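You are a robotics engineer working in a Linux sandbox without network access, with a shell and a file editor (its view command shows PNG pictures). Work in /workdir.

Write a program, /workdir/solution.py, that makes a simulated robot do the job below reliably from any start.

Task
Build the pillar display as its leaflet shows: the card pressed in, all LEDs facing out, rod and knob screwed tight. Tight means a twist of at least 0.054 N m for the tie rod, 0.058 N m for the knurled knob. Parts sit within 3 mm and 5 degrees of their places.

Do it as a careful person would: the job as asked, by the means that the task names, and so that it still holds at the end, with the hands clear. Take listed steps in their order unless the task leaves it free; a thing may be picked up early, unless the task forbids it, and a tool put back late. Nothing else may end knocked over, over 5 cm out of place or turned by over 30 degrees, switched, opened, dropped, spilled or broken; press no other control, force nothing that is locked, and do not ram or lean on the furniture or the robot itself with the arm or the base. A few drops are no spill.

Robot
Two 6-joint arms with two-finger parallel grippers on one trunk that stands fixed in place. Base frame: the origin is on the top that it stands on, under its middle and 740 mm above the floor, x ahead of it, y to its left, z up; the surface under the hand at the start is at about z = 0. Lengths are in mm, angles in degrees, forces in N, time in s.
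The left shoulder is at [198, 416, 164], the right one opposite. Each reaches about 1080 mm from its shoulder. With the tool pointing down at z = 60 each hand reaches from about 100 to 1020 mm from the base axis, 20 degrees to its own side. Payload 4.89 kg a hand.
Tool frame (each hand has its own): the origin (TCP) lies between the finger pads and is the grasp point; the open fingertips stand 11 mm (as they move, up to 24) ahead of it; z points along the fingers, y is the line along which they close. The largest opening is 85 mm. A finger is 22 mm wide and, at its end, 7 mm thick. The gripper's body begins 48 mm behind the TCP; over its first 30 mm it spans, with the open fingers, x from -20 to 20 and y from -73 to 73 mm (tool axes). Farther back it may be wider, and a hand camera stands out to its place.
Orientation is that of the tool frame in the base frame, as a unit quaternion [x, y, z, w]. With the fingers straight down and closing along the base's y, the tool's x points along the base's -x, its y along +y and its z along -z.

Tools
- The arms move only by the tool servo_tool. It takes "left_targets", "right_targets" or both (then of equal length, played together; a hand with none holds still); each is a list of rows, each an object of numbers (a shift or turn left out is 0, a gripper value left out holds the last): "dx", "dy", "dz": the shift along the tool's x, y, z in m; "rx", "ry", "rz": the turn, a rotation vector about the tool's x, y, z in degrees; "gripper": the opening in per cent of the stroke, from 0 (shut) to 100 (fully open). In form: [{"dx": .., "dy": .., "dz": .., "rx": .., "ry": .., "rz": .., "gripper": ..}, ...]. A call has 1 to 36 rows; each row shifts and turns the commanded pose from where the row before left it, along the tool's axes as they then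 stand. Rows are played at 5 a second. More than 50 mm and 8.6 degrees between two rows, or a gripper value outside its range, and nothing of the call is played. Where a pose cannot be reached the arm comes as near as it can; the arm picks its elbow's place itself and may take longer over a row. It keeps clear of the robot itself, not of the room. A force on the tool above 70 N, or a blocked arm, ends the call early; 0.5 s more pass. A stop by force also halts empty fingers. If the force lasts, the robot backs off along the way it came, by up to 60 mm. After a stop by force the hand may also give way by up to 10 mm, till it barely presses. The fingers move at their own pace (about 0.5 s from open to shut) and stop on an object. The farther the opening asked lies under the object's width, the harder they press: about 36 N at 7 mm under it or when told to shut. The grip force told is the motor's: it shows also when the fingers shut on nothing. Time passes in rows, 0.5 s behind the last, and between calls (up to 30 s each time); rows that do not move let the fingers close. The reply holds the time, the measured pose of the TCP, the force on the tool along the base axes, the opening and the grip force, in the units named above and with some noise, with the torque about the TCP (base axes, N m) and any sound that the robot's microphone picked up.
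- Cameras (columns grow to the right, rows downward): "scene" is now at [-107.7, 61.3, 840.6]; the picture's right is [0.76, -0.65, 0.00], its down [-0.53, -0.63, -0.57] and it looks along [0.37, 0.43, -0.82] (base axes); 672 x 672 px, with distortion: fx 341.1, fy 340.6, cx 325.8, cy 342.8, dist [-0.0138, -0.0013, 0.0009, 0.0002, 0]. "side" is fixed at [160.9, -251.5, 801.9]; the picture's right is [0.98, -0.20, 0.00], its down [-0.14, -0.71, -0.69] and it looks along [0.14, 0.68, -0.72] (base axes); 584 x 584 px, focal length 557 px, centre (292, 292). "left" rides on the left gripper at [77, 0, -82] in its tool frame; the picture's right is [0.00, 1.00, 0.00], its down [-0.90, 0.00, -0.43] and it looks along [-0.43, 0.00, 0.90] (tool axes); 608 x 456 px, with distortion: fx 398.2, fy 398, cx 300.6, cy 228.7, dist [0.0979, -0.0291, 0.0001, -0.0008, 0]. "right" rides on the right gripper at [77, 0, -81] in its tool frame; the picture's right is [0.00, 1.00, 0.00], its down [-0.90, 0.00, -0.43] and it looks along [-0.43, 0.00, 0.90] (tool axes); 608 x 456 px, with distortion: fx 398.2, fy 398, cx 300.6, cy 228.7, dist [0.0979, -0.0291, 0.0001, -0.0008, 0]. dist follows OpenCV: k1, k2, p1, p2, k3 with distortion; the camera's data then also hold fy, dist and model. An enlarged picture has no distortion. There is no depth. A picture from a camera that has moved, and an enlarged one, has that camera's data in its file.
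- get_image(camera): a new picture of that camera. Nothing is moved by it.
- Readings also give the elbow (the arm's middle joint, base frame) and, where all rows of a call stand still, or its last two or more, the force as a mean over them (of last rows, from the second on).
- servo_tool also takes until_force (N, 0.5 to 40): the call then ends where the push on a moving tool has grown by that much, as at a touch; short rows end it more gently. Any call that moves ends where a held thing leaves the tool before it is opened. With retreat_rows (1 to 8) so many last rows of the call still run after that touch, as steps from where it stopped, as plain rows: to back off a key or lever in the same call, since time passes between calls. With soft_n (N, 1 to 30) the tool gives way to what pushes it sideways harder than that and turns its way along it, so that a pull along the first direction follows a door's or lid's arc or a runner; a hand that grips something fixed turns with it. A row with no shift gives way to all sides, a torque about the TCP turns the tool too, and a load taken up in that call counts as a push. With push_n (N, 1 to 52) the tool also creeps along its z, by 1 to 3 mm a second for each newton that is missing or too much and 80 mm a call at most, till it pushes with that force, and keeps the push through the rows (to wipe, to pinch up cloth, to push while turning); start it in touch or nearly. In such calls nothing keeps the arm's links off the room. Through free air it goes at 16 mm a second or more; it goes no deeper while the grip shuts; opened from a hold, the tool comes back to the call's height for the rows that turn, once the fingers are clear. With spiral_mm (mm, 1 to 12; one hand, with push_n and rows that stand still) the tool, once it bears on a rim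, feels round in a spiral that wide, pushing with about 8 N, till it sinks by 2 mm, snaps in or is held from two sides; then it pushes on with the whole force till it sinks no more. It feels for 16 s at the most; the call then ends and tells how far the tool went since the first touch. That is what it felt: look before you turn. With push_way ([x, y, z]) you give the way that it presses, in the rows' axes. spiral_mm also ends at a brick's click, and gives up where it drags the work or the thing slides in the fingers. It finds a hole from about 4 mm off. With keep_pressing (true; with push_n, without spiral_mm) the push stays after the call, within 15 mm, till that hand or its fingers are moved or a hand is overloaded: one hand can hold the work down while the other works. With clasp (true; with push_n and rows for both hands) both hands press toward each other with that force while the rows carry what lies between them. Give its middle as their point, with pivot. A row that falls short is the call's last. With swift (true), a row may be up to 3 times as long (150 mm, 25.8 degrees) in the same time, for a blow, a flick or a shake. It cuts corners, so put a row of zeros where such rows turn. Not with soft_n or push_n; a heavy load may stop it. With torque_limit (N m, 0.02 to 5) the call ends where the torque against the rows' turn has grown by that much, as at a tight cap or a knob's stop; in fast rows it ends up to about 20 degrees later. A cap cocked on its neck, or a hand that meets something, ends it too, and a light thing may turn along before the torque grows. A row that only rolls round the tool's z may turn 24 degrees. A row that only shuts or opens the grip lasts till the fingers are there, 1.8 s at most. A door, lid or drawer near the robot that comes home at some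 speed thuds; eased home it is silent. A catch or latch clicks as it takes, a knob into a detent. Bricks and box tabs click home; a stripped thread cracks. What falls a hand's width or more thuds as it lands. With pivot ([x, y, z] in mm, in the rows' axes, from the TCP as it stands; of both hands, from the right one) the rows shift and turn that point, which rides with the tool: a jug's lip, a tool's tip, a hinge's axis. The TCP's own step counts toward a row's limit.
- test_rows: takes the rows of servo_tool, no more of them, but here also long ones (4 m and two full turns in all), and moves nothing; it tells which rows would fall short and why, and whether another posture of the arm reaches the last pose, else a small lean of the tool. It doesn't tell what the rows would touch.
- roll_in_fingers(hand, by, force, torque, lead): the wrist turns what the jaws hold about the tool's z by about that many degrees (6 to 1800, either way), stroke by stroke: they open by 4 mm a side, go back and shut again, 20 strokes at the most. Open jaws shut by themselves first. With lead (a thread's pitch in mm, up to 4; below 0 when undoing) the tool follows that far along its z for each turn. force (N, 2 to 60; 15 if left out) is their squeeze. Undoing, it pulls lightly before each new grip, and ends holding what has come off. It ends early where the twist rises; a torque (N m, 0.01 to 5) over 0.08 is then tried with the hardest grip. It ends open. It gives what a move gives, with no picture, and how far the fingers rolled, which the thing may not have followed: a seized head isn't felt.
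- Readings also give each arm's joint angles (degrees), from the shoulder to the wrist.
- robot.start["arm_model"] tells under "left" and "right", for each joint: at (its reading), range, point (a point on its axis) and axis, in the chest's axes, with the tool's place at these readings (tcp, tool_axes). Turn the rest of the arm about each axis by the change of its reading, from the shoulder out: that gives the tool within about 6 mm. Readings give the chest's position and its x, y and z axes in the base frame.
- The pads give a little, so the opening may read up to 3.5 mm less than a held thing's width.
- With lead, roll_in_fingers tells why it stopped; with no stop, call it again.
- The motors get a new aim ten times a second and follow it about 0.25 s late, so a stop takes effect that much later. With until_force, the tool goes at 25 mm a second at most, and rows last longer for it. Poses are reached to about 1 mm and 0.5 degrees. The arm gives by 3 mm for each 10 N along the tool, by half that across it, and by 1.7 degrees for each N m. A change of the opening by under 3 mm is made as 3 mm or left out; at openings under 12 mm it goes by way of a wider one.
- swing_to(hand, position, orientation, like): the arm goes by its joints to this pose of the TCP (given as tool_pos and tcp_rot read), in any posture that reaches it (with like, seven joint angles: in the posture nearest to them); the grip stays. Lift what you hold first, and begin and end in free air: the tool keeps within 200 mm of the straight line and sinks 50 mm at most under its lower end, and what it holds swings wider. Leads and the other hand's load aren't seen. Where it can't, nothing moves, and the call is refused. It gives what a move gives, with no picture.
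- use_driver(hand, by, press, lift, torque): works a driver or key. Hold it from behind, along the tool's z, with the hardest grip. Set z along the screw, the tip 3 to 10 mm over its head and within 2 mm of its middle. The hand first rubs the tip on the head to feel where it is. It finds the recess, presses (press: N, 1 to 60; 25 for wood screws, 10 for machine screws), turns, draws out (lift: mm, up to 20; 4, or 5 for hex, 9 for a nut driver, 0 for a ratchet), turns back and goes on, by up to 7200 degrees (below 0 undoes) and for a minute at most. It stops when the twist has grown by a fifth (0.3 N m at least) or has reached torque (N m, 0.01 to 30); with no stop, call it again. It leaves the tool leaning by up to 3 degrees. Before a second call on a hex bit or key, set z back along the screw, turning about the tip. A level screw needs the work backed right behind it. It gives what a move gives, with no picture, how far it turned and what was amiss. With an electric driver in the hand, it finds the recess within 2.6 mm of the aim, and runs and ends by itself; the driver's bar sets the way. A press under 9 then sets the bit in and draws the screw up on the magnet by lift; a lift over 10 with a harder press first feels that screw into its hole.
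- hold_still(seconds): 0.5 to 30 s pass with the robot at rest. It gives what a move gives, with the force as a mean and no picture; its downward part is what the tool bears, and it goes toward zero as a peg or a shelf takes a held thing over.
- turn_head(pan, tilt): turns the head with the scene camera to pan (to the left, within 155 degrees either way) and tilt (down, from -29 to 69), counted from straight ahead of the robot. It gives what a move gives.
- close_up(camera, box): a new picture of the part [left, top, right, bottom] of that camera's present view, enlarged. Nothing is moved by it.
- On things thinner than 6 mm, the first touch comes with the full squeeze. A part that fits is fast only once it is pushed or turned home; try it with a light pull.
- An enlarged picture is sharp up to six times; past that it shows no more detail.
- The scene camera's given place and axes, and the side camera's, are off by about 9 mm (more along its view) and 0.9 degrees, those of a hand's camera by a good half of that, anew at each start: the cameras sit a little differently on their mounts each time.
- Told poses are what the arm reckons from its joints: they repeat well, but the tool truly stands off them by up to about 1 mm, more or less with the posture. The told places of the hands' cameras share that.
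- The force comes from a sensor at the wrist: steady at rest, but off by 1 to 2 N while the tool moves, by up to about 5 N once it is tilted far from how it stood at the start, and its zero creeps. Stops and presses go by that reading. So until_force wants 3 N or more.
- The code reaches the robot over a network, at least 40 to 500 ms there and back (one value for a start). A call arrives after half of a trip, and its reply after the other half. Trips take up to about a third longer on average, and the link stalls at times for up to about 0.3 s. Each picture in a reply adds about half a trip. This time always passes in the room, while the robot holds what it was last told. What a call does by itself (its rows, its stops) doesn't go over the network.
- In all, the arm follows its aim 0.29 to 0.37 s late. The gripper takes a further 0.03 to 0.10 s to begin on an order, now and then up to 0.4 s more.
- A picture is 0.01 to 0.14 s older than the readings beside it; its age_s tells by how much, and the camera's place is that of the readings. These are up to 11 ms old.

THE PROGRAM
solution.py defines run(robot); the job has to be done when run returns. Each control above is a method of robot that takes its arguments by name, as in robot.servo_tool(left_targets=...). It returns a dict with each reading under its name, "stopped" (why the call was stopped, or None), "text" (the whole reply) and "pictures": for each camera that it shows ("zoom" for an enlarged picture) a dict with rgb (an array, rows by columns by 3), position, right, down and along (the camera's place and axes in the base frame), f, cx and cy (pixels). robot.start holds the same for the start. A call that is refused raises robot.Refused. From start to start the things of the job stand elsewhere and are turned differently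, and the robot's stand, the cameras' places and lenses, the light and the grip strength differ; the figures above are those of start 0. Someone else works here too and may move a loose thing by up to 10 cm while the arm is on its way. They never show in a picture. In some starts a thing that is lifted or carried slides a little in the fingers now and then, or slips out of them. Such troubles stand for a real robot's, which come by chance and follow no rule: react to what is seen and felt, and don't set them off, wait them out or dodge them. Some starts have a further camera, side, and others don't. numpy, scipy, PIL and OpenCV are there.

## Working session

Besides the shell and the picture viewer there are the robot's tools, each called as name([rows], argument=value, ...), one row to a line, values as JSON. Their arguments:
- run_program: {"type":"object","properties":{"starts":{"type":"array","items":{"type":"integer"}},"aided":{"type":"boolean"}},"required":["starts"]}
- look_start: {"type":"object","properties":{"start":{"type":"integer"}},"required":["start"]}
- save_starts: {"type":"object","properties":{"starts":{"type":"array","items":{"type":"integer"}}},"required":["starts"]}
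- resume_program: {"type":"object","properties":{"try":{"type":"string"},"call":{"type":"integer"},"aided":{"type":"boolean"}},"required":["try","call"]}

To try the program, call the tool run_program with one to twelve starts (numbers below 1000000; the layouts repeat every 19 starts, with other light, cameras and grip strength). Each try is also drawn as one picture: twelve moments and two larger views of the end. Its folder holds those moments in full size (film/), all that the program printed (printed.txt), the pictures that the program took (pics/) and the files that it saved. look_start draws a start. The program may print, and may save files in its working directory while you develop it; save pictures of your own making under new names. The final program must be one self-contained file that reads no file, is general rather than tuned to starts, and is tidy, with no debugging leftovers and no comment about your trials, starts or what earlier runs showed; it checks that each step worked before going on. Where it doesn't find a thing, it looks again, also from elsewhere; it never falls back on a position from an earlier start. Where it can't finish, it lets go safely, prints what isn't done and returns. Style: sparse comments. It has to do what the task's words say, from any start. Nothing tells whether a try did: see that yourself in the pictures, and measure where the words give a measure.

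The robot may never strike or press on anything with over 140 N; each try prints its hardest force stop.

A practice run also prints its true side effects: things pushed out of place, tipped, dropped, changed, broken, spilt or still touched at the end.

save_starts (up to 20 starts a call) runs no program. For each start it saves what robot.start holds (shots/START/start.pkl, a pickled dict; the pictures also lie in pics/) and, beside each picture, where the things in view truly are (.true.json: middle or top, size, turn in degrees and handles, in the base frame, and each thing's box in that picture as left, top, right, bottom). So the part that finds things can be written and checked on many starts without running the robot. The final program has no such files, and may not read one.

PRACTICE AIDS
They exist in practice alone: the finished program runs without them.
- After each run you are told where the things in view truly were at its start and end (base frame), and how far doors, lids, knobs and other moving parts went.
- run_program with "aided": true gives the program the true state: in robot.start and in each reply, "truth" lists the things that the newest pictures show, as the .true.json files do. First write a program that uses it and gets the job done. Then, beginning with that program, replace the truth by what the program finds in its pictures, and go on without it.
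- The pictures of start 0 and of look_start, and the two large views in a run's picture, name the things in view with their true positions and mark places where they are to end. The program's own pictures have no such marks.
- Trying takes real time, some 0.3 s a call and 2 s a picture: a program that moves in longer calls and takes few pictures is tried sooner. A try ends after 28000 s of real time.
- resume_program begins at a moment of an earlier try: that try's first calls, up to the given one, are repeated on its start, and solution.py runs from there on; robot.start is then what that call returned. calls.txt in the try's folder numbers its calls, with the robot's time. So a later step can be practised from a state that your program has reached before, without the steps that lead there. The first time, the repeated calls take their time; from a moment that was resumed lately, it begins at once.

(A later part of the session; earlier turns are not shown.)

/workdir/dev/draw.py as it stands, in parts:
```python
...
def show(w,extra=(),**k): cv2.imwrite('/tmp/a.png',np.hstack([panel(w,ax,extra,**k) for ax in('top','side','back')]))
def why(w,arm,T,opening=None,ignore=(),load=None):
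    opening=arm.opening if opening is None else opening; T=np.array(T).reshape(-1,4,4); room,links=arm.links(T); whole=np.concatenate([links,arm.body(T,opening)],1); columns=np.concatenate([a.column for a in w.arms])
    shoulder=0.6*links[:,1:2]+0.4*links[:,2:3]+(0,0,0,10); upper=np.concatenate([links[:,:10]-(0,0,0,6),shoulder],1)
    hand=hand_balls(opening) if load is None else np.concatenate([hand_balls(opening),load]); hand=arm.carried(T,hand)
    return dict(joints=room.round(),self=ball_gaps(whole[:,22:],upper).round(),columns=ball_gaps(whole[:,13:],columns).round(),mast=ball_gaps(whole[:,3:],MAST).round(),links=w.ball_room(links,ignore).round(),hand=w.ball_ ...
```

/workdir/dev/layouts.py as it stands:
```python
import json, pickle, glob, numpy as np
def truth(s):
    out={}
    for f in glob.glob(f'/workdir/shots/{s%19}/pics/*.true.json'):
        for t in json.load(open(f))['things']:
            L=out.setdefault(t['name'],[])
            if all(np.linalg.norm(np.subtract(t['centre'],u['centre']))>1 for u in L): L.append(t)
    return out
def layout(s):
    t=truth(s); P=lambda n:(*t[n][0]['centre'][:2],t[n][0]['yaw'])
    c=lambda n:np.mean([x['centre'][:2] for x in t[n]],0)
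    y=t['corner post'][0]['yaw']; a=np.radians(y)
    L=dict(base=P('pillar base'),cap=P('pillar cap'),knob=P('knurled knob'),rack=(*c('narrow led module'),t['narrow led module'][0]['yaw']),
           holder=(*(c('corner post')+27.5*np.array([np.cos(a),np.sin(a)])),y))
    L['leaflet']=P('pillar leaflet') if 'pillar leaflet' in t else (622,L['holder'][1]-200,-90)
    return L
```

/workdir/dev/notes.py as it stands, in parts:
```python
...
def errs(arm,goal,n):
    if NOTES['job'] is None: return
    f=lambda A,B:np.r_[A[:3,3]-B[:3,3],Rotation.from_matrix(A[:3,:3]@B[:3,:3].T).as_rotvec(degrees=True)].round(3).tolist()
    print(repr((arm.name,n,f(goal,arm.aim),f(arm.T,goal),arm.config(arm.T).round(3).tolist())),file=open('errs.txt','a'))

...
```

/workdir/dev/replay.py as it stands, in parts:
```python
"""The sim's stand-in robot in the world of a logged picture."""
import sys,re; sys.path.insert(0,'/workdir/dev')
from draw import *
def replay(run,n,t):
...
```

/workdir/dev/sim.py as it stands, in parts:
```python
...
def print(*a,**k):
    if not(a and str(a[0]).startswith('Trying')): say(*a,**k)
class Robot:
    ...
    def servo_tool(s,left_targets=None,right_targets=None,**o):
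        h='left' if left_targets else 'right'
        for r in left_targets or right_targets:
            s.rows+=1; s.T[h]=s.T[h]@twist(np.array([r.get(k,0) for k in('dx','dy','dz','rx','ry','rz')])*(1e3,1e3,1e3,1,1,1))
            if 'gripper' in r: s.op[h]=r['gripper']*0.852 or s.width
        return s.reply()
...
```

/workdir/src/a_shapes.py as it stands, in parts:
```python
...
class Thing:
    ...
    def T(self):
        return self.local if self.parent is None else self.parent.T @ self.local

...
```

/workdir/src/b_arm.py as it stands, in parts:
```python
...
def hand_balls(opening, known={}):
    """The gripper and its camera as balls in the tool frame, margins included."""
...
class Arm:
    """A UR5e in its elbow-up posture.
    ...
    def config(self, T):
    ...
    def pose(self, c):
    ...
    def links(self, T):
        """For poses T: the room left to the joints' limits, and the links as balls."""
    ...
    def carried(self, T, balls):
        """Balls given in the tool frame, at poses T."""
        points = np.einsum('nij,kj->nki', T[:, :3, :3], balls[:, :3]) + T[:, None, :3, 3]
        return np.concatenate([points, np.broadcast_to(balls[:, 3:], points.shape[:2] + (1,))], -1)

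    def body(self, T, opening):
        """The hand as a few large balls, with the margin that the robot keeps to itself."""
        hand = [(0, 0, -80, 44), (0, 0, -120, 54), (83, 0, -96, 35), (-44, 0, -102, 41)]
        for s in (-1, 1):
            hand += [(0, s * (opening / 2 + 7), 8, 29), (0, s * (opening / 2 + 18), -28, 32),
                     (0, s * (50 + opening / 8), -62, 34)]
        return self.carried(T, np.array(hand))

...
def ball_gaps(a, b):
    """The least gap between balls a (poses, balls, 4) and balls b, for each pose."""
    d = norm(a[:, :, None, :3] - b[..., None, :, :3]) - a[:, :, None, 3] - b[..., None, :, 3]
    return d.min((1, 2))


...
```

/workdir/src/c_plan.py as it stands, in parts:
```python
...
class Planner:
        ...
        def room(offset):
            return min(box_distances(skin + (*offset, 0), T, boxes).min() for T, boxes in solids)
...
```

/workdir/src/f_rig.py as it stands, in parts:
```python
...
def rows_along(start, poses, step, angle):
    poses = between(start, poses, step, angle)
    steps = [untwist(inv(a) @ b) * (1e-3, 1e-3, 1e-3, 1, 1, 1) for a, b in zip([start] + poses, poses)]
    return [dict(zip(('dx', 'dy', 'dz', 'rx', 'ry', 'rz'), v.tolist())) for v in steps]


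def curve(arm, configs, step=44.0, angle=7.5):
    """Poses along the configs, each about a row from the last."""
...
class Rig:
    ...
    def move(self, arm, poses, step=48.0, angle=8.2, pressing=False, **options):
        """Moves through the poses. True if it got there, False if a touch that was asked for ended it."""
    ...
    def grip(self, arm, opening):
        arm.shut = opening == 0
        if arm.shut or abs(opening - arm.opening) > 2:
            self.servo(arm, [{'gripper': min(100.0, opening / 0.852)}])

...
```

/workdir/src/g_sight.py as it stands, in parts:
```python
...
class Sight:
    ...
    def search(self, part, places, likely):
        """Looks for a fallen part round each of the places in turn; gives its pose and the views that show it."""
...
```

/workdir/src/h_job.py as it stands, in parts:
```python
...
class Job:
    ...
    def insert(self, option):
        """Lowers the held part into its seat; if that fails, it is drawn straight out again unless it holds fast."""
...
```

```bash
cd /workdir && export OMP_NUM_THREADS=1 OPENBLAS_NUM_THREADS=1 && cat > /tmp/t4.py <<'E'
import sys; sys.path.insert(0,'/workdir/dev')
from replay import *
job=replay('045_start71',41,666.1); w=job.world; arm=w.arms[0]
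print(arm.T.round(2), arm.config(arm.T)*D)
for op in (23,33,45,55,65,85): print(op, why(w,arm,arm.T,op), w.room(arm,arm.T,op))
show(w,span=1000,centre=(150,250,250))
E
python3 /tmp/t4.py; grep -n "" runs/045_start71/errs.txt | sed -n 80,100p | cut -c1-220; ls runs/045_start71/film
```

```text
[[  0.  -0.   1. 172.]
 [ -0.  -1.  -0. 105.]
 [  1.   0.  -0. 200.]
 [  0.   0.   0.   1.]] [ -85.  296.  301.  -15.   64. -107.]
23 {'joints': array([5.]), 'self': array([77.]), 'columns': array([93.]), 'mast': array([24.]), 'links': array([40.]), 'hand': array([20.])} [5.]
33 {'joints': array([5.]), 'self': array([77.]), 'columns': array([93.]), 'mast': array([24.]), 'links': array([40.]), 'hand': array([20.])} [5.]
45 {'joints': array([5.]), 'self': array([77.]), 'columns': array([93.]), 'mast': array([24.]), 'links': array([40.]), 'hand': array([20.])} [5.]
55 {'joints': array([5.]), 'self': array([77.]), 'columns': array([93.]), 'mast': array([24.]), 'links': array([40.]), 'hand': array([20.])} [5.]
65 {'joints': array([5.]), 'self': array([77.]), 'columns': array([93.]), 'mast': array([24.]), 'links': array([40.]), 'hand': array([20.])} [5.]
85 {'joints': array([5.]), 'self': array([77.]), 'columns': array([93.]), 'mast': array([24.]), 'links': array([40.]), 'hand': array([20.])} [5.]
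80:('left', 17, [-47.587, 43.061, -35.449, 4.703, 5.984, -76.22], [-0.577, 0.144, 0.14, -0.029, 0.068, 0.096], [-0.185, 179.653, 430.467, 0.111, 0.237, -1.133])
81:('left', 5, [0.404, -0.054, -24.052, 0.167, -0.047, 0.247], [-0.908, 0.054, 0.05, -0.187, 0.094, -0.18], [-0.185, 179.66, 406.367, 0.111, 0.237, -1.132])
82:('left', 12, [0.289, 0.083, -36.015, 0.056, -0.028, 0.054], [-0.425, 0.155, 0.05, -0.188, 0.181, 0.409], [-0.182, 180.586, 370.343, 0.114, 0.236, -1.125])
83:('left', 8, [0.102, -0.201, 55.985, 0.056, -0.054, -0.123], [-0.499, 0.009, -0.15, 0.182, -0.195, -0.138], [-0.195, 180.508, 425.845, 0.11, 0.243, -1.121])
84:('left', 9, [27.099, -45.954, 150.987, -2.942, -2.189, 19.746], [0.151, -0.74, -0.492, 0.03, 0.049, 0.091], [-0.28, 234.982, 579.958, 0.147, 0.143, -0.689])
85:('left', 5, [0.0, 0.0, 40.0, 0.0, 0.0, 0.0], [0.006, -0.518, -0.244, 0.075, 0.135, 0.07], [-0.281, 235.42, 619.975, 0.149, 0.143, -0.688])
86:('left', 11, [99.379, -44.637, -80.283, -4.561, 21.858, -62.37], [-0.375, 0.175, 0.312, -0.032, -0.038, 0.018], [-0.365, 391.346, 528.567, 0.323, 0.192, -1.722])
87:('left', 11, [-100.666, 51.447, 18.068, 0.004, -20.92, 59.362], [0.303, 0.075, -0.45, 0.2, 0.093, -0.018], [-0.201, 211.765, 560.214, 0.095, 0.107, -0.841])
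88:('left', 11, [-5.88, -113.049, -18.027, 18.091, -10.525, 59.361], [0.392, -0.199, 0.212, -0.143, 0.01, 0.115], [-0.703, 364.95, 528.59, 0.335, 0.167, 0.758])
89:('left', 8, [83.339, 103.059, 9.623, -19.831, 15.828, 2.753], [-0.464, 0.002, 0.325, 0.0, 0.013, -0.0], [-0.057, 347.144, 534.055, 0.419, -0.023, 0.052])
90:('left', 22, [13.897, -117.806, -127.196, -28.26, 11.096, -114.924], [0.478, -0.092, 0.424, 0.296, -0.122, 0.025], [-0.543, 441.556, 410.941, 0.353, 0.138, -1.55])
91:('left', 12, [-97.132, 56.024, -0.127, -20.083, -34.608, -0.04], [0.366, 0.612, -0.376, -0.04, -0.0, 0.007], [-0.564, 167.791, 410.384, -0.344, 0.153, -1.532])
92:('left', 23, [71.087, -71.07, 0.113, 0.007, 0.013, 119.998], [0.769, -0.002, 0.024, -0.143, 0.01, 0.115], [-0.648, 432.082, 410.99, 0.326, 0.184, 0.705])
93:('left', 13, [-65.475, 73.17, -68.782, -10.211, -9.367, -46.644], [0.213, 0.028, 0.098, -0.137, -0.139, -0.051], [-0.618, 228.884, 350.83, -0.12, 0.23, -0.159])
94:('left', 5, [4.528, 4.538, -24.649, 0.086, -0.09, -0.135], [0.221, -0.118, 0.018, -0.182, -0.007, 0.1], [-0.591, 226.498, 326.13, -0.126, 0.227, -0.186])
95:('left', 11, [5.359, 5.805, -31.39, 0.055, 0.002, -0.03], [-0.204, -0.388, 0.403, -0.182, -0.007, 0.1], [-0.558, 223.336, 295.13, -0.134, 0.223, -0.22])
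96:('left', 7, [0.0, 0.0, 32.0, 0.0, 0.0, 0.0], [-0.243, 0.029, 0.182, 0.02, 0.058, 0.091], [-0.559, 223.761, 327.016, -0.131, 0.224, -0.219])
97:('left', 36, [-60.654, -62.512, 104.107, 83.356, -18.722, -109.657], [-0.216, -0.468, -0.08, 0.206, 0.216, -0.132], [-1.459, 243.553, 300.517, -0.312, 1.105, -1.921])
98:('left', 8, [-1.404, -49.964, -4.243, -0.072, -0.305, 0.002], [-0.148, 0.037, -0.113, -0.013, 0.047, 0.037], [-1.485, 296.294, 294.621, -0.265, 1.119, -1.864])
99:('left', 9, [0.044, -0.011, -26.966, 0.004, -0.014, -0.011], [0.252, 0.237, -0.213, -0.013, 0.047, 0.037], [-1.484, 295.941, 267.521, -0.268, 1.119, -1.867])
100:('left', 6, [0.0, 0.0, 60.0, 0.0, 0.0, 0.0], [0.4, -0.1, -0.3, -0.062, 0.001, 0.096], [-1.485, 296.449, 301.41, -0.265, 1.122, -1.861])
00_0s.png
01_50s.png
02_105s.png
03_157s.png
04_247s.png
05_370s.png
06_615s.png
07_852s.png
08_1176s.png
09_1382s.png
10_1621s.png
11_1852s.png
```

View /tmp/a.png

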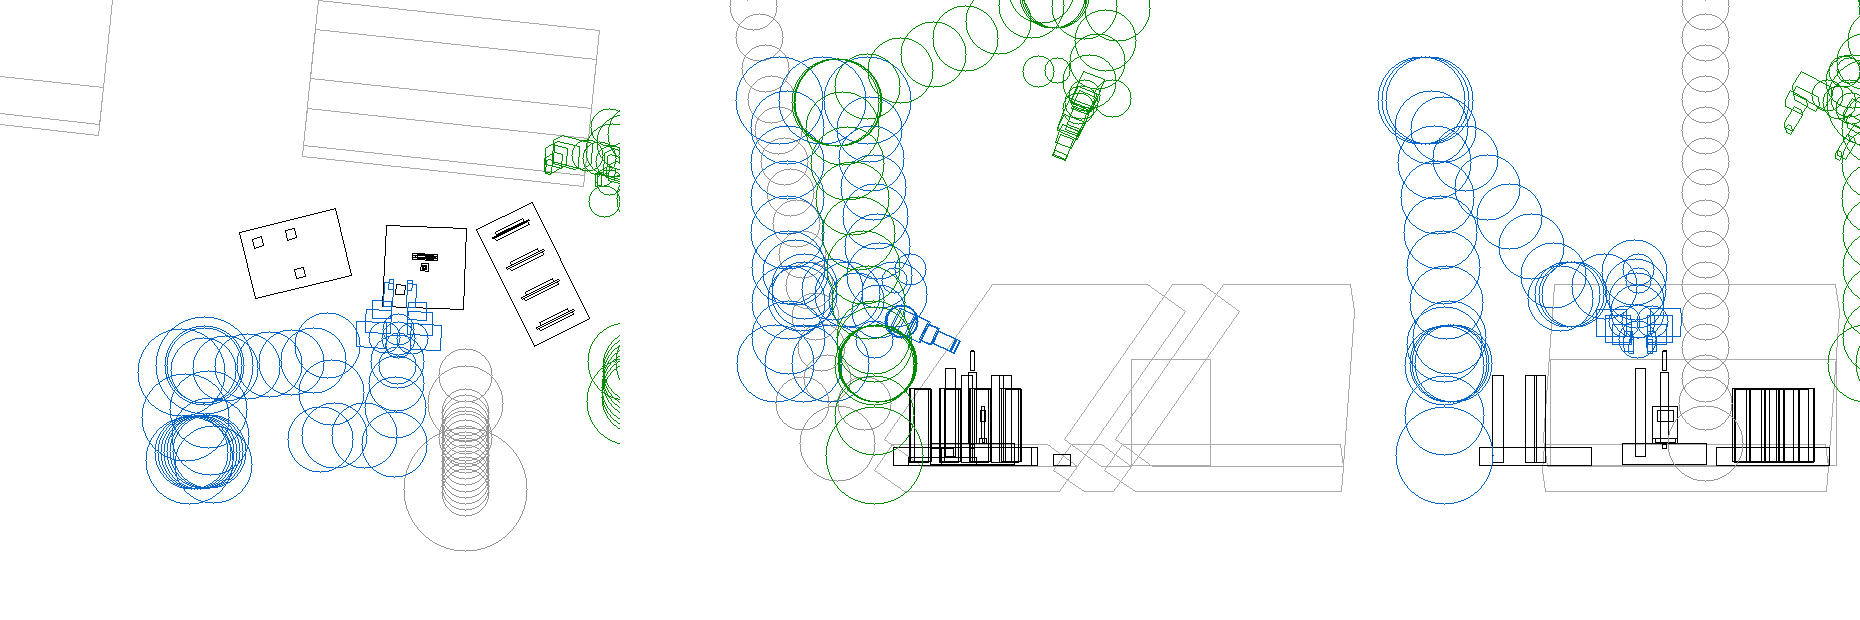

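```bash
cd /workdir && cp solution.py /tmp/solution_045.py && cat > solution.py <<'E'
def run(robot):
    s = robot.start
    print({k: v for k, v in s.items() if 'left' in k and k != 'pictures'})
    for rows in ([{'gripper': 100}], [{}], [{'gripper': 50}], [{'dz': -0.001, 'gripper': 100}]):
        r = robot.test_rows(left_targets=rows)
        print(rows, r['text'])
    robot.turn_head(pan=60, tilt=69)
    robot.get_image(camera='scene')
    try:
        robot.get_image(camera='side')
    except Exception as e:
        print(e)
    for g in (27, 35, 45, 55, 65, 80, 100):
        r = robot.servo_tool(left_targets=[{'gripper': g}])
        print(g, r['text'][:900])
        if r['stopped']:
            break
    robot.get_image(camera='scene')
E
```

```text
(no output)
```

resume_program(try="045_start71", call=220)

```text
start 71: the program ran to its end; ended at 679 s after 14 calls; force stops 1, the hardest at 253 N; side effects: pillar rod is still touched; pillar post is still touched; pressed on the robot itself with the arm or base; picture: runs/046_start71/film.png
truly, at the start (base frame, mm): pillar base middle [218.0, 65.0, 21.0], turned -93.0 degrees; corner post middle [197.0, 319.0, 75.0], turned -77.0 degrees; corner post middle [209.0, 266.0, 75.0], turned -77.0 degrees; corner post middle [259.0, 334.0, 75.0], turned -77.0 degrees; corner post middle [271.0, 280.0, 75.0], turned -77.0 degrees; narrow led module middle [132.0, -146.0, 64.0], turned -64.0 degrees; narrow led module middle [181.0, -122.0, 64.0], turned -64.0 degrees; narrow led module middle [229.0, -98.0, 64.0], turned -64.0 degrees; narrow led module middle [278.0, -74.0, 64.0], turned -64.0 degrees; pillar cap middle [174.0, -307.0, 13.0], turned 175.0 degrees; player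 card middle [284.0, 227.0, 34.0], turned -77.0 degrees; tie rod middle [218.0, 213.0, 83.0], turned -77.0 degrees; knurled knob middle [364.0, -294.0, 9.0], turned 134.0 degrees; pillar leaflet middle [475.0, 24.0, 133.0], turned -97.0 degrees; carrying handle middle [421.0, -470.0, 26.0], turned -90.0 degrees; side lock middle [359.0, -438.0, 16.0], turned -90.0 degrees
truly, at the end (base frame, mm): pillar base middle [251.0, 40.0, 22.0], turned -67.0 degrees; corner post middle [204.0, 60.0, 86.0], turned 113.0 degrees; corner post middle [209.0, 266.0, 75.0], turned -77.0 degrees; corner post middle [259.0, 334.0, 75.0], turned -77.0 degrees; corner post middle [272.0, 280.0, 75.0], turned -77.0 degrees; narrow led module middle [132.0, -146.0, 64.0], turned -64.0 degrees; narrow led module middle [181.0, -122.0, 64.0], turned -64.0 degrees; narrow led module middle [229.0, -99.0, 64.0], turned -64.0 degrees; narrow led module middle [278.0, -75.0, 64.0], turned -64.0 degrees; pillar cap middle [174.0, -307.0, 13.0], turned 175.0 degrees; player card middle [267.0, 46.0, 66.0], turned -66.0 degrees; tie rod middle [252.0, 39.0, 106.0], turned -61.0 degrees; knurled knob middle [364.0, -294.0, 9.0], turned 134.0 degrees; pillar leaflet middle [475.0, 24.0, 133.0], turned -97.0 degrees; module holder middle [205.0, -111.0, 14.0], turned -64.0 degrees; post holder middle [241.0, 273.0, 14.0], turned -77.0 degrees
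-0.04, -0.48, -0.05]
left_gripper_width: 47.2
left_grasp_force: 0.1
left_joint angles: [85.1, -5.1, 0.0, 147.8, 158.0, 154.2, -106.7]
left_elbow: [50.1, 457.1, 587.0]
right_tool_pos: [372.5, -179.0, 525.6]
right_tcp_rot: [0.07, 0.948, 0.255, -0.179]
right_wrist_force: [0.0, -0.6, -0.8]
right_mean force: [-0.29, -0.48, -0.73]
right_wrist_torque: [0.18, 0.01, -0.09]
right_gripper_width: 85.1
right_grasp_force: 0.0
right_joint angles: [-2.4, -8.6, 0.0, 72.2, 41.8, 60.3, 0.2]
right_elbow: [-3.0, -410.0, 584.0]
left joints allow a turn about the tool's z of: [60.0, -140.0]
chest position: [0.1, 0.1, 164.2]
chest axes: [[1.0, 0.0, 0.0], [0.0, 1.0, 0.0], [0.0, 0.0, 1.0]]
head pan, tilt: [60.1, 68.8]
65 time_s: 675.9
left_tool_pos: [171.9, 104.1, 199.8]
left_tcp_rot: [0.842, -0.016, 0.539, 0.01]
left_wrist_force: [-0.1, -1.2, -1.2]
left_mean force: [-1.54, -1.48, -2.64]
left_wrist_torque: [0.03, -0.22, -0.1]
left_gripper_width: 54.7
left_grasp_force: 0.1
left_joint angles: [85.0, -4.9, 0.0, 147.7, 158.0, 154.3, -106.8]
left_elbow: [50.1, 455.9, 586.9]
right_tool_pos: [372.5, -179.0, 525.6]
right_tcp_rot: [0.07, 0.948, 0.255, -0.179]
right_wrist_force: [-0.3, -0.4, -0.5]
right_mean force: [-0.29, -0.49, -0.69]
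right_wrist_torque: [0.13, -0.03, -0.1]
right_gripper_width: 85.1
right_grasp_force: 0.1
right_joint angles: [-2.4, -8.6, 0.0, 72.2, 41.8, 60.3, 0.2]
right_elbow: [-3.0, -410.0, 584.0]
left joints allow a turn about the tool's z of: [60.0, -140.0]
chest position: [0.1, 0.1, 164.2]
chest axes: [[1.0, 0.0, 0.0], [0.0, 1.0, 0.0], [0.0, 0.0, 1.0]]
head pan, tilt: [60.1, 68.8]
80 time_s: 677.9
left_tool_pos: [289.0, 61.3, 160.0]
left_tcp_rot: [0.814, 0.155, 0.56, 0.003]
left_wrist_force: [8.7, -22.5, 15.9]
left_mean force: [11.27, -22.36, -25.45]
left_wrist_torque: [0.0, 0.29, -0.13]
left_gripper_width: 62.8
left_grasp_force: 0.1
left_joint angles: [69.2, 17.6, 0.0, 138.9, 180.5, 155.9, -105.0]
left_elbow: [99.0, 296.8, 569.0]
right_tool_pos: [372.5, -179.1, 525.6]
right_tcp_rot: [0.07, 0.948, 0.255, -0.179]
right_wrist_force: [0.3, -0.8, -0.5]
right_mean force: [-0.3, -0.34, -0.68]
right_wrist_torque: [0.16, 0.04, -0.1]
right_gripper_width: 85.1
right_grasp_force: 0.1
right_joint angles: [-2.4, -8.6, 0.0, 72.3, 41.8, 60.3, 0.2]
right_elbow: [-3.0, -410.0, 584.0]
left joints allow a turn about the tool's z of: [60.0, -280.0]
the left wrist leant on something, up to 401 N
chest position: [0.1, 0.1, 164.2]
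chest axes: [[1.0, 0.0, 0.0002], [0.0, 1.0, 0.0], [-0.0002,
```

```bash
cd /workdir && cp /tmp/solution_045.py solution.py; head -c 3500 runs/046_start71/printed.txt; echo ......; tail -c 1200 runs/046_start71/printed.txt; ls runs/046_start71/pics | tail -8
```

```text
{'left_tool_pos': [171.4, 104.6, 200.2], 'left_tcp_rot': [0.842, -0.016, 0.539, 0.011], 'left_wrist_force': [-2.7, 0.1, -2.1], 'left_wrist_torque': [-0.02, -0.46, -0.02], 'left_gripper_width': 23.2, 'left_grasp_force': 0.1, 'left_joint angles': [85.1, -5.1, 0.0, 147.8, 157.9, 154.2, -106.7], 'left_elbow': [50.1, 457.1, 587.0]}
[{'gripper': 100}] every row is in reach
[{}] every row is in reach
[{'gripper': 50}] every row is in reach
[{'dz': -0.001, 'gripper': 100}] every row is in reach
27 time_s: 670.9
left_tool_pos: [171.4, 104.6, 200.1]
left_tcp_rot: [0.842, -0.016, 0.539, 0.011]
left_wrist_force: [-2.8, 0.1, -1.9]
left_mean force: [-2.85, 0.18, -1.97]
left_wrist_torque: [-0.03, -0.44, -0.03]
left_gripper_width: 23.2
left_grasp_force: 0.0
left_joint angles: [85.1, -5.1, 0.0, 147.8, 157.9, 154.2, -106.7]
left_elbow: [50.1, 457.1, 587.0]
right_tool_pos: [372.5, -179.0, 525.6]
right_tcp_rot: [0.07, 0.948, 0.255, -0.179]
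right_wrist_force: [-0.2, -0.3, -0.9]
right_mean force: [-0.3, -0.51, -0.73]
right_wrist_torque: [0.15, 0.01, -0.09]
right_gripper_width: 85.1
right_grasp_force: 0.0
right_joint angles: [-2.4, -8.6, 0.0, 72.2, 41.8, 60.3, 0.2]
right_elbow: [-3.0, -410.0, 584.0]
left joints allow a turn about the tool's z of: [60.0, -280.0]
chest position: [0.1, 0.1, 164.2]
chest axes: [[1.0, 0.0, 0.0], [0.0, 1.0, 0.0], [0.0, 0.0, 1.0]]
head pan, tilt: [60.1, 68.8]
35 time_s: 672.1
left_tool_pos: [171.4, 104.6, 200.1]
left_tcp_rot: [0.842, -0.017, 0.539, 0.011]
left_wrist_force: [-3.1, 0.1, -2.0]
left_mean force: [-2.88, 0.2, -1.96]
left_wrist_torque: [-0.02, -0.47, -0.02]
left_gripper_width: 30.1
left_grasp_force: 0.1
left_joint angles: [85.1, -5.1, 0.0, 147.8, 157.9, 154.2, -106.7]
left_elbow: [50.1, 457.1, 587.0]
right_tool_pos: [372.5, -179.0, 525.6]
right_tcp_rot: [0.07, 0.948, 0.255, -0.179]
right_wrist_force: [-0.3, -0.5, -0.7]
right_mean force: [-0.31, -0.47, -0.74]
right_wrist_torque: [0.16, -0.02, -0.1]
right_gripper_width: 85.1
right_grasp_force: 0.0
right_joint angles: [-2.4, -8.6, 0.0, 72.2, 41.8, 60.3, 0.2]
right_elbow: [-3.0, -410.0, 584.0]
left joints allow a turn about the tool's z of: [60.0, -280.0]
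chest position: [0.1, 0.1, 164.2]
chest axes: [[1.0, 0.0, 0.0], [0.0, 1.0, 0.0], [0.0, 0.0, 1.0]]
head pan, tilt: [60.1, 68.8]
45 time_s: 673.4
left_tool_pos: [171.4, 104.6, 200.0]
left_tcp_rot: [0.842, -0.017, 0.539, 0.011]
left_wrist_force: [-2.8, 0.4, -1.9]
left_mean force: [-2.88, 0.2, -1.99]
left_wrist_torque: [-0.04, -0.45, -0.05]
left_gripper_width: 38.0
left_grasp_force: 0.1
left_joint angles: [85.1, -5.1, 0.0, 147.8, 157.9, 154.2, -106.7]
left_elbow: [50.1, 457.1, 587.0]
right_tool_pos: [372.5, -179.0, 525.6]
right_tcp_rot: [0.07, 0.948, 0.255, -0.179]
right_wrist_force: [-0.3, -0.2, -0.7]
right_mean force: [-0.3, -0.49, -0.75]
right_wrist_torque: [0.12, -0.03, -0.11]
right_gripper_width: 85.1
right_grasp_force: 0.0
right_joint angles: [-2.4, -8.6, 0.0, 72.2, 41.8, 60.3, 0.2]
right_elbow: [-3.0, -410.0, 584.0]
left joints allow a turn about the tool's z of: [10.0, -280.0]
chest position: [0.1, 0.1, 164.2]
chest axes: [[1.0, 0.0, 0.0], [0.0, 1.0, 0.0], [0.0, 0.0, 1.0]]
head pan, tilt: [60.1, 68.8]
55 time_s: 674.7
left_tool_pos: [171.4, 104.6, 200.0]
left_tcp_rot: [0.842, -0.017, 0.539, 0.011]
left_wrist_force: [-2.9, 0.3, -2.1]
left_mean force: [-2.87, 0.23, -1.99]
left_wrist_torque: [-0.04, -0.48, -0.05]
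left_gripper_width: 47.2
left_grasp_force: 0.1
left_joint angles: [85.1, -5.1, 0.0, 147.8, 158.0, 154.2, -106.7]
......
orce: 0.1
right_joint angles: [-2.4, -8.6, 0.0, 72.2, 41.8, 60.3, 0.2]
right_elbow: [-3.0, -410.0, 584.0]
left joints allow a turn about the tool's z of: [60.0, -140.0]
chest position: [0.1, 0.1, 164.2]
chest axes: [[1.0, 0.0, 0.0], [0.0, 1.0, 0.0], [0.0, 0.0, 1.0]]
head pan, tilt: [60.1, 68.8]
80 time_s: 677.9
left_tool_pos: [289.0, 61.3, 160.0]
left_tcp_rot: [0.814, 0.155, 0.56, 0.003]
left_wrist_force: [8.7, -22.5, 15.9]
left_mean force: [11.27, -22.36, -25.45]
left_wrist_torque: [0.0, 0.29, -0.13]
left_gripper_width: 62.8
left_grasp_force: 0.1
left_joint angles: [69.2, 17.6, 0.0, 138.9, 180.5, 155.9, -105.0]
left_elbow: [99.0, 296.8, 569.0]
right_tool_pos: [372.5, -179.1, 525.6]
right_tcp_rot: [0.07, 0.948, 0.255, -0.179]
right_wrist_force: [0.3, -0.8, -0.5]
right_mean force: [-0.3, -0.34, -0.68]
right_wrist_torque: [0.16, 0.04, -0.1]
right_gripper_width: 85.1
right_grasp_force: 0.1
right_joint angles: [-2.4, -8.6, 0.0, 72.3, 41.8, 60.3, 0.2]
right_elbow: [-3.0, -410.0, 584.0]
left joints allow a turn about the tool's z of: [60.0, -280.0]
the left wrist leant on something, up to 401 N
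chest position: [0.1, 0.1, 164.2]
chest axes: [[1.0, 0.0, 0.0002], [0.0, 1.0, 0.0], [-0.0002,
258_zoom.json
258_zoom.png
264_scene.json
264_scene.png
265_side.json
265_side.png
272_scene.json
272_scene.png
```

```bash
cd /workdir && python3 -c "
from PIL import Image
a=[Image.open('runs/046_start71/pics/'+n).convert('RGB') for n in ('264_scene.png','265_side.png','272_scene.png')]
W=sum(i.width for i in a); im=Image.new('RGB',(W,672)); x=0
for i in a: im.paste(i,(x,0)); x+=i.width
im.save('/tmp/a.png')"
```

```text
(no output)
```

View /tmp/a.png

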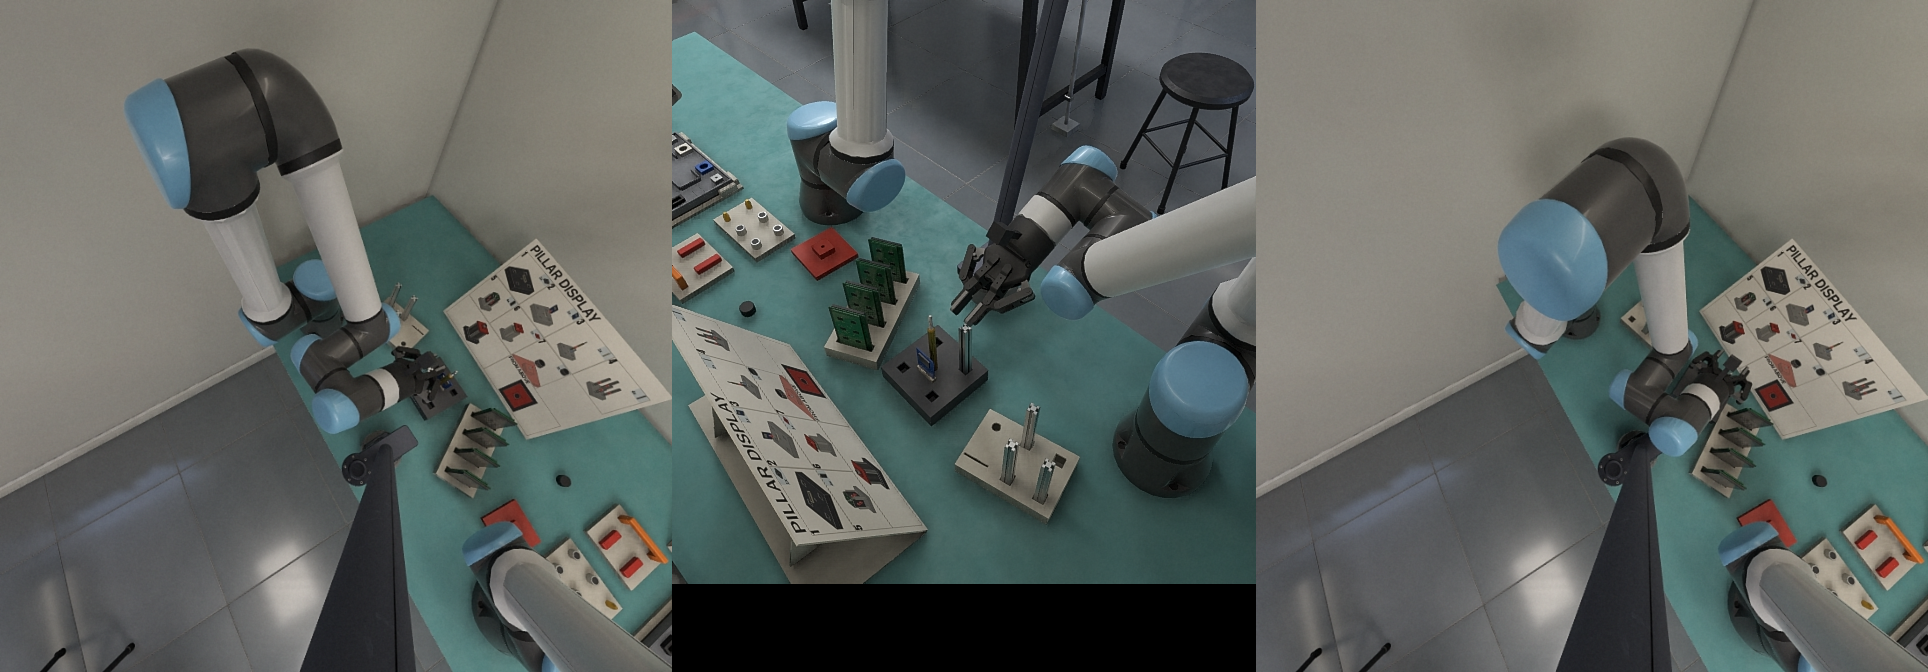

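```bash
cd /workdir && cat dev/build.py && cat > dev/probe_lean.py <<'E'

def run(robot):
    job = Job(robot); rig = job.rig
    out = []
    for arm in rig.arms[:1]:
        c0 = np.array([0.3, 450, 640, 0, 0, 0.])
        rig.move(arm, curve(arm, [arm.config(arm.T), np.r_[arm.config(arm.T)[:2], 640, arm.config(arm.T)[3:]], c0]))
        for opening in (85, 50, 20):
            rig.grip(arm, opening)
            for pitch in (-0.3, 0.5):
                for sign in (1, -1):
                    line = []
                    for roll in range(-165, 166, 15):
                        leans = np.arange(46, 82, 1.0)
                        poses = [arm.pose(np.r_[c0[:3], pitch, sign * math.radians(l), math.radians(roll)]) for l in leans]
                        rows = rows_along(arm.T, poses, 1e4, 1e4)
                        r = robot.test_rows(**{arm.name + '_targets': rows})
                        out.append((opening, pitch, sign, roll, r['text']))
                        print(opening, pitch, sign, roll, r['text'][:260].replace('\n', ' | '))
E
python3 dev/build.py dev/probe_lean.py
```

```text
import sys,glob
s=''.join(open(p).read() for p in sorted(glob.glob('/workdir/src/*.py')))
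if sys.argv[1:]==['final']: s=''.join(l for l in s.splitlines(True) if not l.rstrip().endswith('# DBG'))
else:
    s+='\n\n'+open('/workdir/dev/notes.py').read()
    for t in sys.argv[1:]: s+='\n\n'+open(t).read()
open('/workdir/solution.py','w').write(s)
compile(s,'solution.py','exec'); print(len(s.splitlines()),'lines')
2818 lines
```

resume_program(try="045_start71", call=0)

```text
refused: call: 1 to 784 in that try
```

resume_program(try="045_start71", call=1)

```text
start 71: the program ran to its end; ended at 57 s after 279 calls; force stops 0; side effects: none; picture: runs/047_start71/film.png
truly, at the start (base frame, mm): pillar base middle [218.0, 65.0, 21.0], turned -93.0 degrees; corner post middle [197.0, 319.0, 75.0], turned -77.0 degrees; corner post middle [209.0, 266.0, 75.0], turned -77.0 degrees; corner post middle [259.0, 334.0, 75.0], turned -77.0 degrees; corner post middle [271.0, 280.0, 75.0], turned -77.0 degrees; narrow led module middle [132.0, -146.0, 64.0], turned -64.0 degrees; narrow led module middle [181.0, -122.0, 64.0], turned -64.0 degrees; narrow led module middle [229.0, -98.0, 64.0], turned -64.0 degrees; narrow led module middle [278.0, -74.0, 64.0], turned -64.0 degrees; pillar cap middle [174.0, -307.0, 13.0], turned 175.0 degrees; player card middle [284.0, 227.0, 34.0], turned -77.0 degrees; tie rod middle [218.0, 213.0, 83.0], turned -77.0 degrees; knurled knob middle [364.0, -294.0, 9.0], turned 134.0 degrees; pillar leaflet middle [475.0, 24.0, 133.0], turned -97.0 degrees; carrying handle middle [421.0, -470.0, 26.0], turned -90.0 degrees; side lock middle [359.0, -438.0, 16.0], turned -90.0 degrees
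truly, at the end (base frame, mm): pillar base middle [218.0, 65.0, 21.0], turned -93.0 degrees; corner post middle [197.0, 319.0, 75.0], turned -77.0 degrees; corner post middle [209.0, 266.0, 75.0], turned -77.0 degrees; corner post middle [259.0, 334.0, 75.0], turned -77.0 degrees; corner post middle [271.0, 280.0, 75.0], turned -77.0 degrees; narrow led module middle [132.0, -146.0, 64.0], turned -64.0 degrees; narrow led module middle [181.0, -122.0, 64.0], turned -64.0 degrees; narrow led module middle [229.0, -98.0, 64.0], turned -64.0 degrees; narrow led module middle [278.0, -74.0, 64.0], turned -64.0 degrees; pillar cap middle [174.0, -307.0, 13.0], turned 175.0 degrees; player card middle [284.0, 227.0, 34.0], turned -77.0 degrees; tie rod middle [218.0, 213.0, 83.0], turned -77.0 degrees; knurled knob middle [364.0, -294.0, 9.0], turned 134.0 degrees; carrying handle middle [421.0, -470.0, 26.0], turned -90.0 degrees; side lock middle [359.0, -438.0, 16.0], turned -90.0 degrees; lock holder middle [385.0, -470.0, 7.0], turned -90.0 degrees
34, 35, 36 (row 31: the arm would meet the robot's body; short by 6.0 mm and 2.0 degrees; another posture of the arm reaches the last pose)
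20 0.5 1 -75 left hand would fall short: row 35, 36 (row 35: the arm would meet the robot's body; short by 6.0 mm and 1.0 degrees; another posture of the arm reaches the last pose)
20 0.5 1 -60 every row is in reach
20 0.5 1 -45 every row is in reach
20 0.5 1 -30 every row is in reach
20 0.5 1 -15 every row is in reach
20 0.5 1 0 every row is in reach
20 0.5 1 15 every row is in reach
20 0.5 1 30 every row is in reach
20 0.5 1 45 left hand would fall short: row 32, 33, 34, 35, 36 (row 32: the arm would meet the robot's body; short by 3.0 mm and 1.0 degrees; another posture of the arm reaches the last pose)
20 0.5 1 60 left hand would fall short: row 29, 30, 31, 32, 33, 34, 35, 36 (row 29: the arm would meet the robot's body; short by 3.0 mm and 1.0 degrees; another posture of the arm reaches the last pose)
20 0.5 1 75 left hand would fall short: row 30, 31, 32, 33, 34, 35, 36 (row 30: the arm would meet the robot's body; short by 6.0 mm and 2.0 degrees; another posture of the arm reaches the last pose)
20 0.5 1 90 left hand would fall short: row 31, 32, 33, 34, 35, 36 (row 31: the arm would meet the robot's body; short by 6.0 mm and 1.0 degrees; another posture of the arm reaches the last pose)
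20 0.5 1 105 left hand would fall short: row 35, 36 (row 35: the arm would meet the robot's body; short by 5.0 mm and 1.0 degrees; another posture of the arm reaches the last pose)
20 0.5 1 120 every row is in reach
20 0.5 1 135 every row is in reach
20 0.5 1 150 every row is in reach
20 0.5 1 165 every row is in reach
20 0.5 -1 -165 every row is in reach
20 0.5 -1 -150 every row is in reach
20 0.5 -1 -135 every row is in reach
20 0.5 -1 -120 every row is in reach
20 0.5 -1 -105 every row is in reach
20 0.5 -1 -90 every row is in reach
20 0.5 -1 -75 every row is in reach
20 0.5 -1 -60 every row is in reach
20 0.5 -1 -45 every row is in reach
20 0.5 -1 -30 every row is in reach
20 0.5 -1 -15 every row is in reach
20 0.5 -1 0 every row is in reach
20 0.5 -1 15 every row is in reach
20 0.5 -1 30 every row is in reach
20 0.5 -1 45 every row is in reach
20 0.5 -1 60 every row is in reach
20 0.5 -1 75 every row is in reach
20 0.5 -1 90 every row is in reach
20 0.5 -1 105 every row is in reach
20 0.5 -1 120 every row is in reach
20 0.5 -1 135 every row is in reach
20 0.5 -1 150 every row is in reach
20 0.5 -1 165 every row is in reach
```

```bash
cd /workdir && python3 - <<'E'
import re,collections
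T=collections.defaultdict(list)
for l in open('runs/047_start71/printed.txt'):
    w=l.split()
    if len(w)<5 or w[0] not in('85','50','20'): continue
    m=re.search(r'fall short: row (\d+)',l)
    T[tuple(w[:3])].append(45+int(m.group(1)) if m else 99)
print(' '*20,*[f'{r:4d}' for r in range(-165,166,15)])
for k,v in T.items(): print(f'{str(k):22s}'[:20],*[f'{x:4d}' for x in v])
E
```

```text
                     -165 -150 -135 -120 -105  -90  -75  -60  -45  -30  -15    0   15   30   45   60   75   90  105  120  135  150  165
('85', '-0.3', '1')    99   61   58   58   59   64   70   77   99   99   99   99   99   61   58   58   59   64   70   77   99   99   99
('85', '-0.3', '-1')   99   99   99   99   99   99   99   99   99   99   99   99   99   99   99   99   99   99   99   99   99   99   99
('85', '0.5', '1')     99   67   63   63   63   66   72   80   99   99   99   99   99   67   62   63   63   66   72   80   99   99   99
('85', '0.5', '-1')    99   99   99   99   99   99   99   99   99   99   99   99   99   99   99   99   99   99   99   99   99   99   99
('50', '-0.3', '1')    99   99   64   64   64   67   73   80   99   99   99   99   99   99   64   64   64   67   73   80   99   99   99
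('50', '-0.3', '-1')   99   99   99   99   99   99   99   99   99   99   99   99   99   99   99   99   99   99   99   99   99   99   99
('50', '0.5', '1')     99   99   68   68   68   70   75   99   99   99   99   99   99   99   69   68   68   70   75   99   99   99   99
('50', '0.5', '-1')    99   99   99   99   99   99   99   99   99   99   99   99   99   99   99   99   99   99   99   99   99   99   99
('20', '-0.3', '1')    99   99   71   70   70   72   77   99   99   99   99   99   99   99   71   70   70   72   77   99   99   99   99
('20', '-0.3', '-1')   99   99   99   99   99   99   99   99   99   99   99   99   99   99   99   99   99   99   99   99   99   99   99
('20', '0.5', '1')     99   99   78   75   74   76   80   99   99   99   99   99   99   99   77   74   75   76   80   99   99   99   99
('20', '0.5', '-1')    99   99   99   99   99   99   99   99   99   99   99   99   99   99   99   99   99   99   99   99   99   99   99
```

```bash
cd /workdir && export OMP_NUM_THREADS=1 OPENBLAS_NUM_THREADS=1 && python3 dev/build.py && cat > /tmp/t5.py <<'E'
import sys,re; sys.path.insert(0,'/workdir/dev')
from sim import *
arm=Arm('left',(60,420))
rows=[]
for l in open('/workdir/runs/047_start71/printed.txt'):
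    w=l.split()
    if len(w)<5 or w[0] not in('85','50','20'): continue
    m=re.search(r'fall short: row (\d+)',l); op,p,s,r=map(float,w[:4]); lean=45+int(m.group(1)) if m else 81
    T=arm.pose(np.array([[0.3,450,640,p,s*math.radians(lean),math.radians(r)]])); links=arm.links(T)[1]
    g=ball_gaps(arm.body(T,op),links[:,13:20])[0]; g2=ball_gaps(arm.carried(T,hand_balls(op)),links[:,13:20])[0]
    if s>0: rows.append((op,p,r,lean,bool(m),round(g),round(g2)))
for op in (85,50,20):
  for p in(-0.3,0.5):
    print(op,p,*[f"{'*' if m else ' '}{g}/{g2}" for o,pp,r,l,m,g,g2 in rows if o==op and pp==p and r<=15])
E
python3 /tmp/t5.py
```

```text
2797 lines
85 -0.3  -27/-17 *0/9 *-2/9 *-1/9 *2/11 *1/10 *-5/4 *-19/-10  -35/-26  -55/-46  -69/-60  -60/-51  -40/-31
85 0.5  -27/-17 *-6/3 *-10/0 *-11/0 *-6/3 *-3/5 *-4/5 *-15/-6  -35/-26  -55/-46  -69/-60  -60/-51  -40/-31
50 -0.3  -27/-17  -18/-8 *-8/2 *-10/2 *-6/4 *-4/6 *-5/4 *-15/-6  -35/-26  -55/-46  -69/-60  -60/-51  -40/-31
50 0.5  -27/-17  -18/-8 *-13/-3 *-16/-4 *-14/-4 *-10/-1 *-9/0  -13/-4  -35/-26  -55/-46  -69/-60  -60/-51  -40/-31
20 -0.3  -27/-17  -18/-8 *-13/-3 *-16/-4 *-14/-4 *-12/-2 *-11/-2  -13/-4  -35/-26  -55/-46  -69/-60  -60/-51  -40/-31
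20 0.5  -27/-17  -18/-8 *-16/-7 *-21/-10 *-21/-9 *-19/-9 *-17/-7  -13/-4  -35/-26  -55/-46  -69/-60  -60/-51  -40/-31
```

```bash
cd /workdir && export OMP_NUM_THREADS=1 OPENBLAS_NUM_THREADS=1 && cat > /tmp/t5.py <<'E'
import sys,re; sys.path.insert(0,'/workdir/dev')
from sim import *
arm=Arm('left',(60,420))
L=np.arange(0,80.)
for name,f in (('fingers',lambda T:arm.body(T,85)[:,4:]+(0,0,0,6)),('camera',lambda T:arm.carried(T,np.array([(83,0,-96,26.)])))):
  for reach,h in ((450,640),(200,350),(650,300)):
    for p in (-1.2,-0.8,-0.3,0,0.5,1.0):
        out=[]
        for r in range(-165,16,15):
            T=arm.pose(np.array([[0.3,reach,h,p,math.radians(l),math.radians(r)] for l in L])); g=ball_gaps(f(T),arm.links(T)[1][:,13:20])
            out.append(int(L[np.argmax(g<0)]) if (g<0).any() else 99)
        print(name,reach,h,p,out)
E
python3 /tmp/t5.py; python3 - <<'E'
import glob,numpy as np
for run in sorted(glob.glob('/workdir/runs/04[0-5]_*/errs.txt')):
    E=[eval(l) for l in open(run)]
    v=[np.degrees(e[-1][4])*(1 if e[0]=='left' else -1) for e in E]
    print(run.split('/')[-2],round(max(v)),round(min(v)),end='; ')
E
```

```text
fingers 450 640 -1.2 [69, 57, 54, 55, 58, 62, 68, 74, 99, 99, 99, 99, 69]
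fingers 450 640 -0.8 [69, 57, 54, 55, 58, 62, 68, 74, 99, 99, 99, 99, 69]
fingers 450 640 -0.3 [69, 57, 54, 55, 58, 62, 68, 74, 99, 99, 99, 99, 69]
fingers 450 640 0 [69, 57, 54, 55, 58, 62, 68, 74, 99, 99, 99, 99, 69]
fingers 450 640 0.5 [69, 57, 54, 55, 58, 62, 68, 74, 99, 99, 99, 99, 69]
fingers 450 640 1.0 [69, 57, 21, 17, 19, 23, 29, 36, 48, 99, 99, 99, 69]
fingers 200 350 -1.2 [69, 57, 54, 55, 58, 62, 68, 74, 99, 99, 99, 79, 69]
fingers 200 350 -0.8 [69, 57, 54, 55, 58, 62, 68, 74, 99, 99, 99, 99, 69]
fingers 200 350 -0.3 [69, 57, 54, 55, 58, 62, 68, 74, 99, 99, 99, 99, 69]
fingers 200 350 0 [69, 57, 54, 55, 58, 62, 68, 74, 99, 99, 99, 99, 69]
fingers 200 350 0.5 [69, 57, 54, 55, 58, 62, 68, 74, 99, 99, 99, 99, 69]
fingers 200 350 1.0 [69, 57, 54, 55, 58, 62, 68, 74, 99, 99, 99, 99, 69]
fingers 650 300 -1.2 [69, 57, 54, 55, 58, 62, 68, 74, 99, 99, 99, 99, 69]
fingers 650 300 -0.8 [69, 57, 54, 55, 58, 62, 68, 74, 99, 99, 99, 99, 69]
fingers 650 300 -0.3 [69, 57, 54, 55, 58, 62, 68, 74, 99, 99, 99, 99, 69]
fingers 650 300 0 [69, 57, 54, 55, 58, 62, 68, 74, 99, 99, 99, 99, 69]
fingers 650 300 0.5 [69, 57, 54, 55, 58, 62, 68, 74, 99, 99, 99, 99, 69]
fingers 650 300 1.0 [69, 57, 54, 55, 58, 62, 68, 74, 99, 99, 99, 99, 69]
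camera 450 640 -1.2 [99, 99, 99, 99, 99, 99, 99, 45, 43, 46, 52, 60, 69]
camera 450 640 -0.8 [99, 99, 99, 99, 99, 99, 99, 45, 43, 46, 52, 60, 69]
camera 450 640 -0.3 [99, 99, 99, 99, 99, 99, 99, 45, 43, 46, 52, 60, 69]
camera 450 640 0 [99, 99, 99, 99, 99, 99, 99, 45, 43, 46, 52, 60, 69]
camera 450 640 0.5 [99, 99, 99, 99, 99, 99, 99, 45, 43, 41, 45, 52, 61]
camera 450 640 1.0 [99, 99, 99, 99, 99, 99, 99, 24, 13, 14, 20, 27, 36]
camera 200 350 -1.2 [99, 99, 99, 99, 77, 69, 58, 45, 43, 46, 52, 60, 69]
camera 200 350 -0.8 [99, 99, 99, 99, 99, 99, 99, 45, 43, 46, 52, 60, 69]
camera 200 350 -0.3 [99, 99, 99, 99, 99, 99, 99, 45, 43, 46, 52, 60, 69]
camera 200 350 0 [99, 99, 99, 99, 99, 99, 99, 45, 43, 46, 52, 60, 69]
camera 200 350 0.5 [99, 99, 99, 99, 99, 99, 99, 45, 43, 46, 52, 60, 69]
camera 200 350 1.0 [99, 99, 99, 99, 99, 99, 99, 45, 43, 41, 44, 51, 61]
camera 650 300 -1.2 [99, 99, 99, 99, 99, 99, 67, 45, 43, 46, 52, 60, 69]
camera 650 300 -0.8 [99, 99, 99, 99, 99, 99, 99, 45, 43, 46, 52, 60, 69]
camera 650 300 -0.3 [99, 99, 99, 99, 99, 99, 99, 45, 43, 46, 52, 60, 69]
camera 650 300 0 [99, 99, 99, 99, 99, 99, 99, 45, 43, 46, 52, 60, 69]
camera 650 300 0.5 [99, 99, 99, 99, 99, 99, 99, 45, 43, 46, 52, 60, 69]
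camera 650 300 1.0 [99, 99, 99, 99, 99, 99, 99, 45, 43, 44, 47, 54, 64]
040_start58 27 -27; 040_start64 27 -27; 040_start68 27 -27; 040_start71 31 -33; 040_start73 27 -27; 040_start78 27 -27; 040_start79 27 -27; 040_start80 27 -27; 040_start81 27 -27; 041_start71 0 -7; 042_start71 30 -30; 042_start78 30 -30; 042_start80 30 -30; 042_start96 30 -30; 042_start98 30 -30; 043_start58 46 -37; 043_start68 30 -30; 043_start71 48 -42; 043_start78 58 -66; 043_start79 30 -56; 043_start80 57 -47; 044_start100 48 -30; 044_start101 30 -30; 044_start102 30 -30; 044_start103 30 -30; 044_start104 30 -30; 045_start58 30 -30; 045_start68 30 -30; 045_start71 64 -30; 045_start78 30 -30; 045_start79 42 -53; 
```

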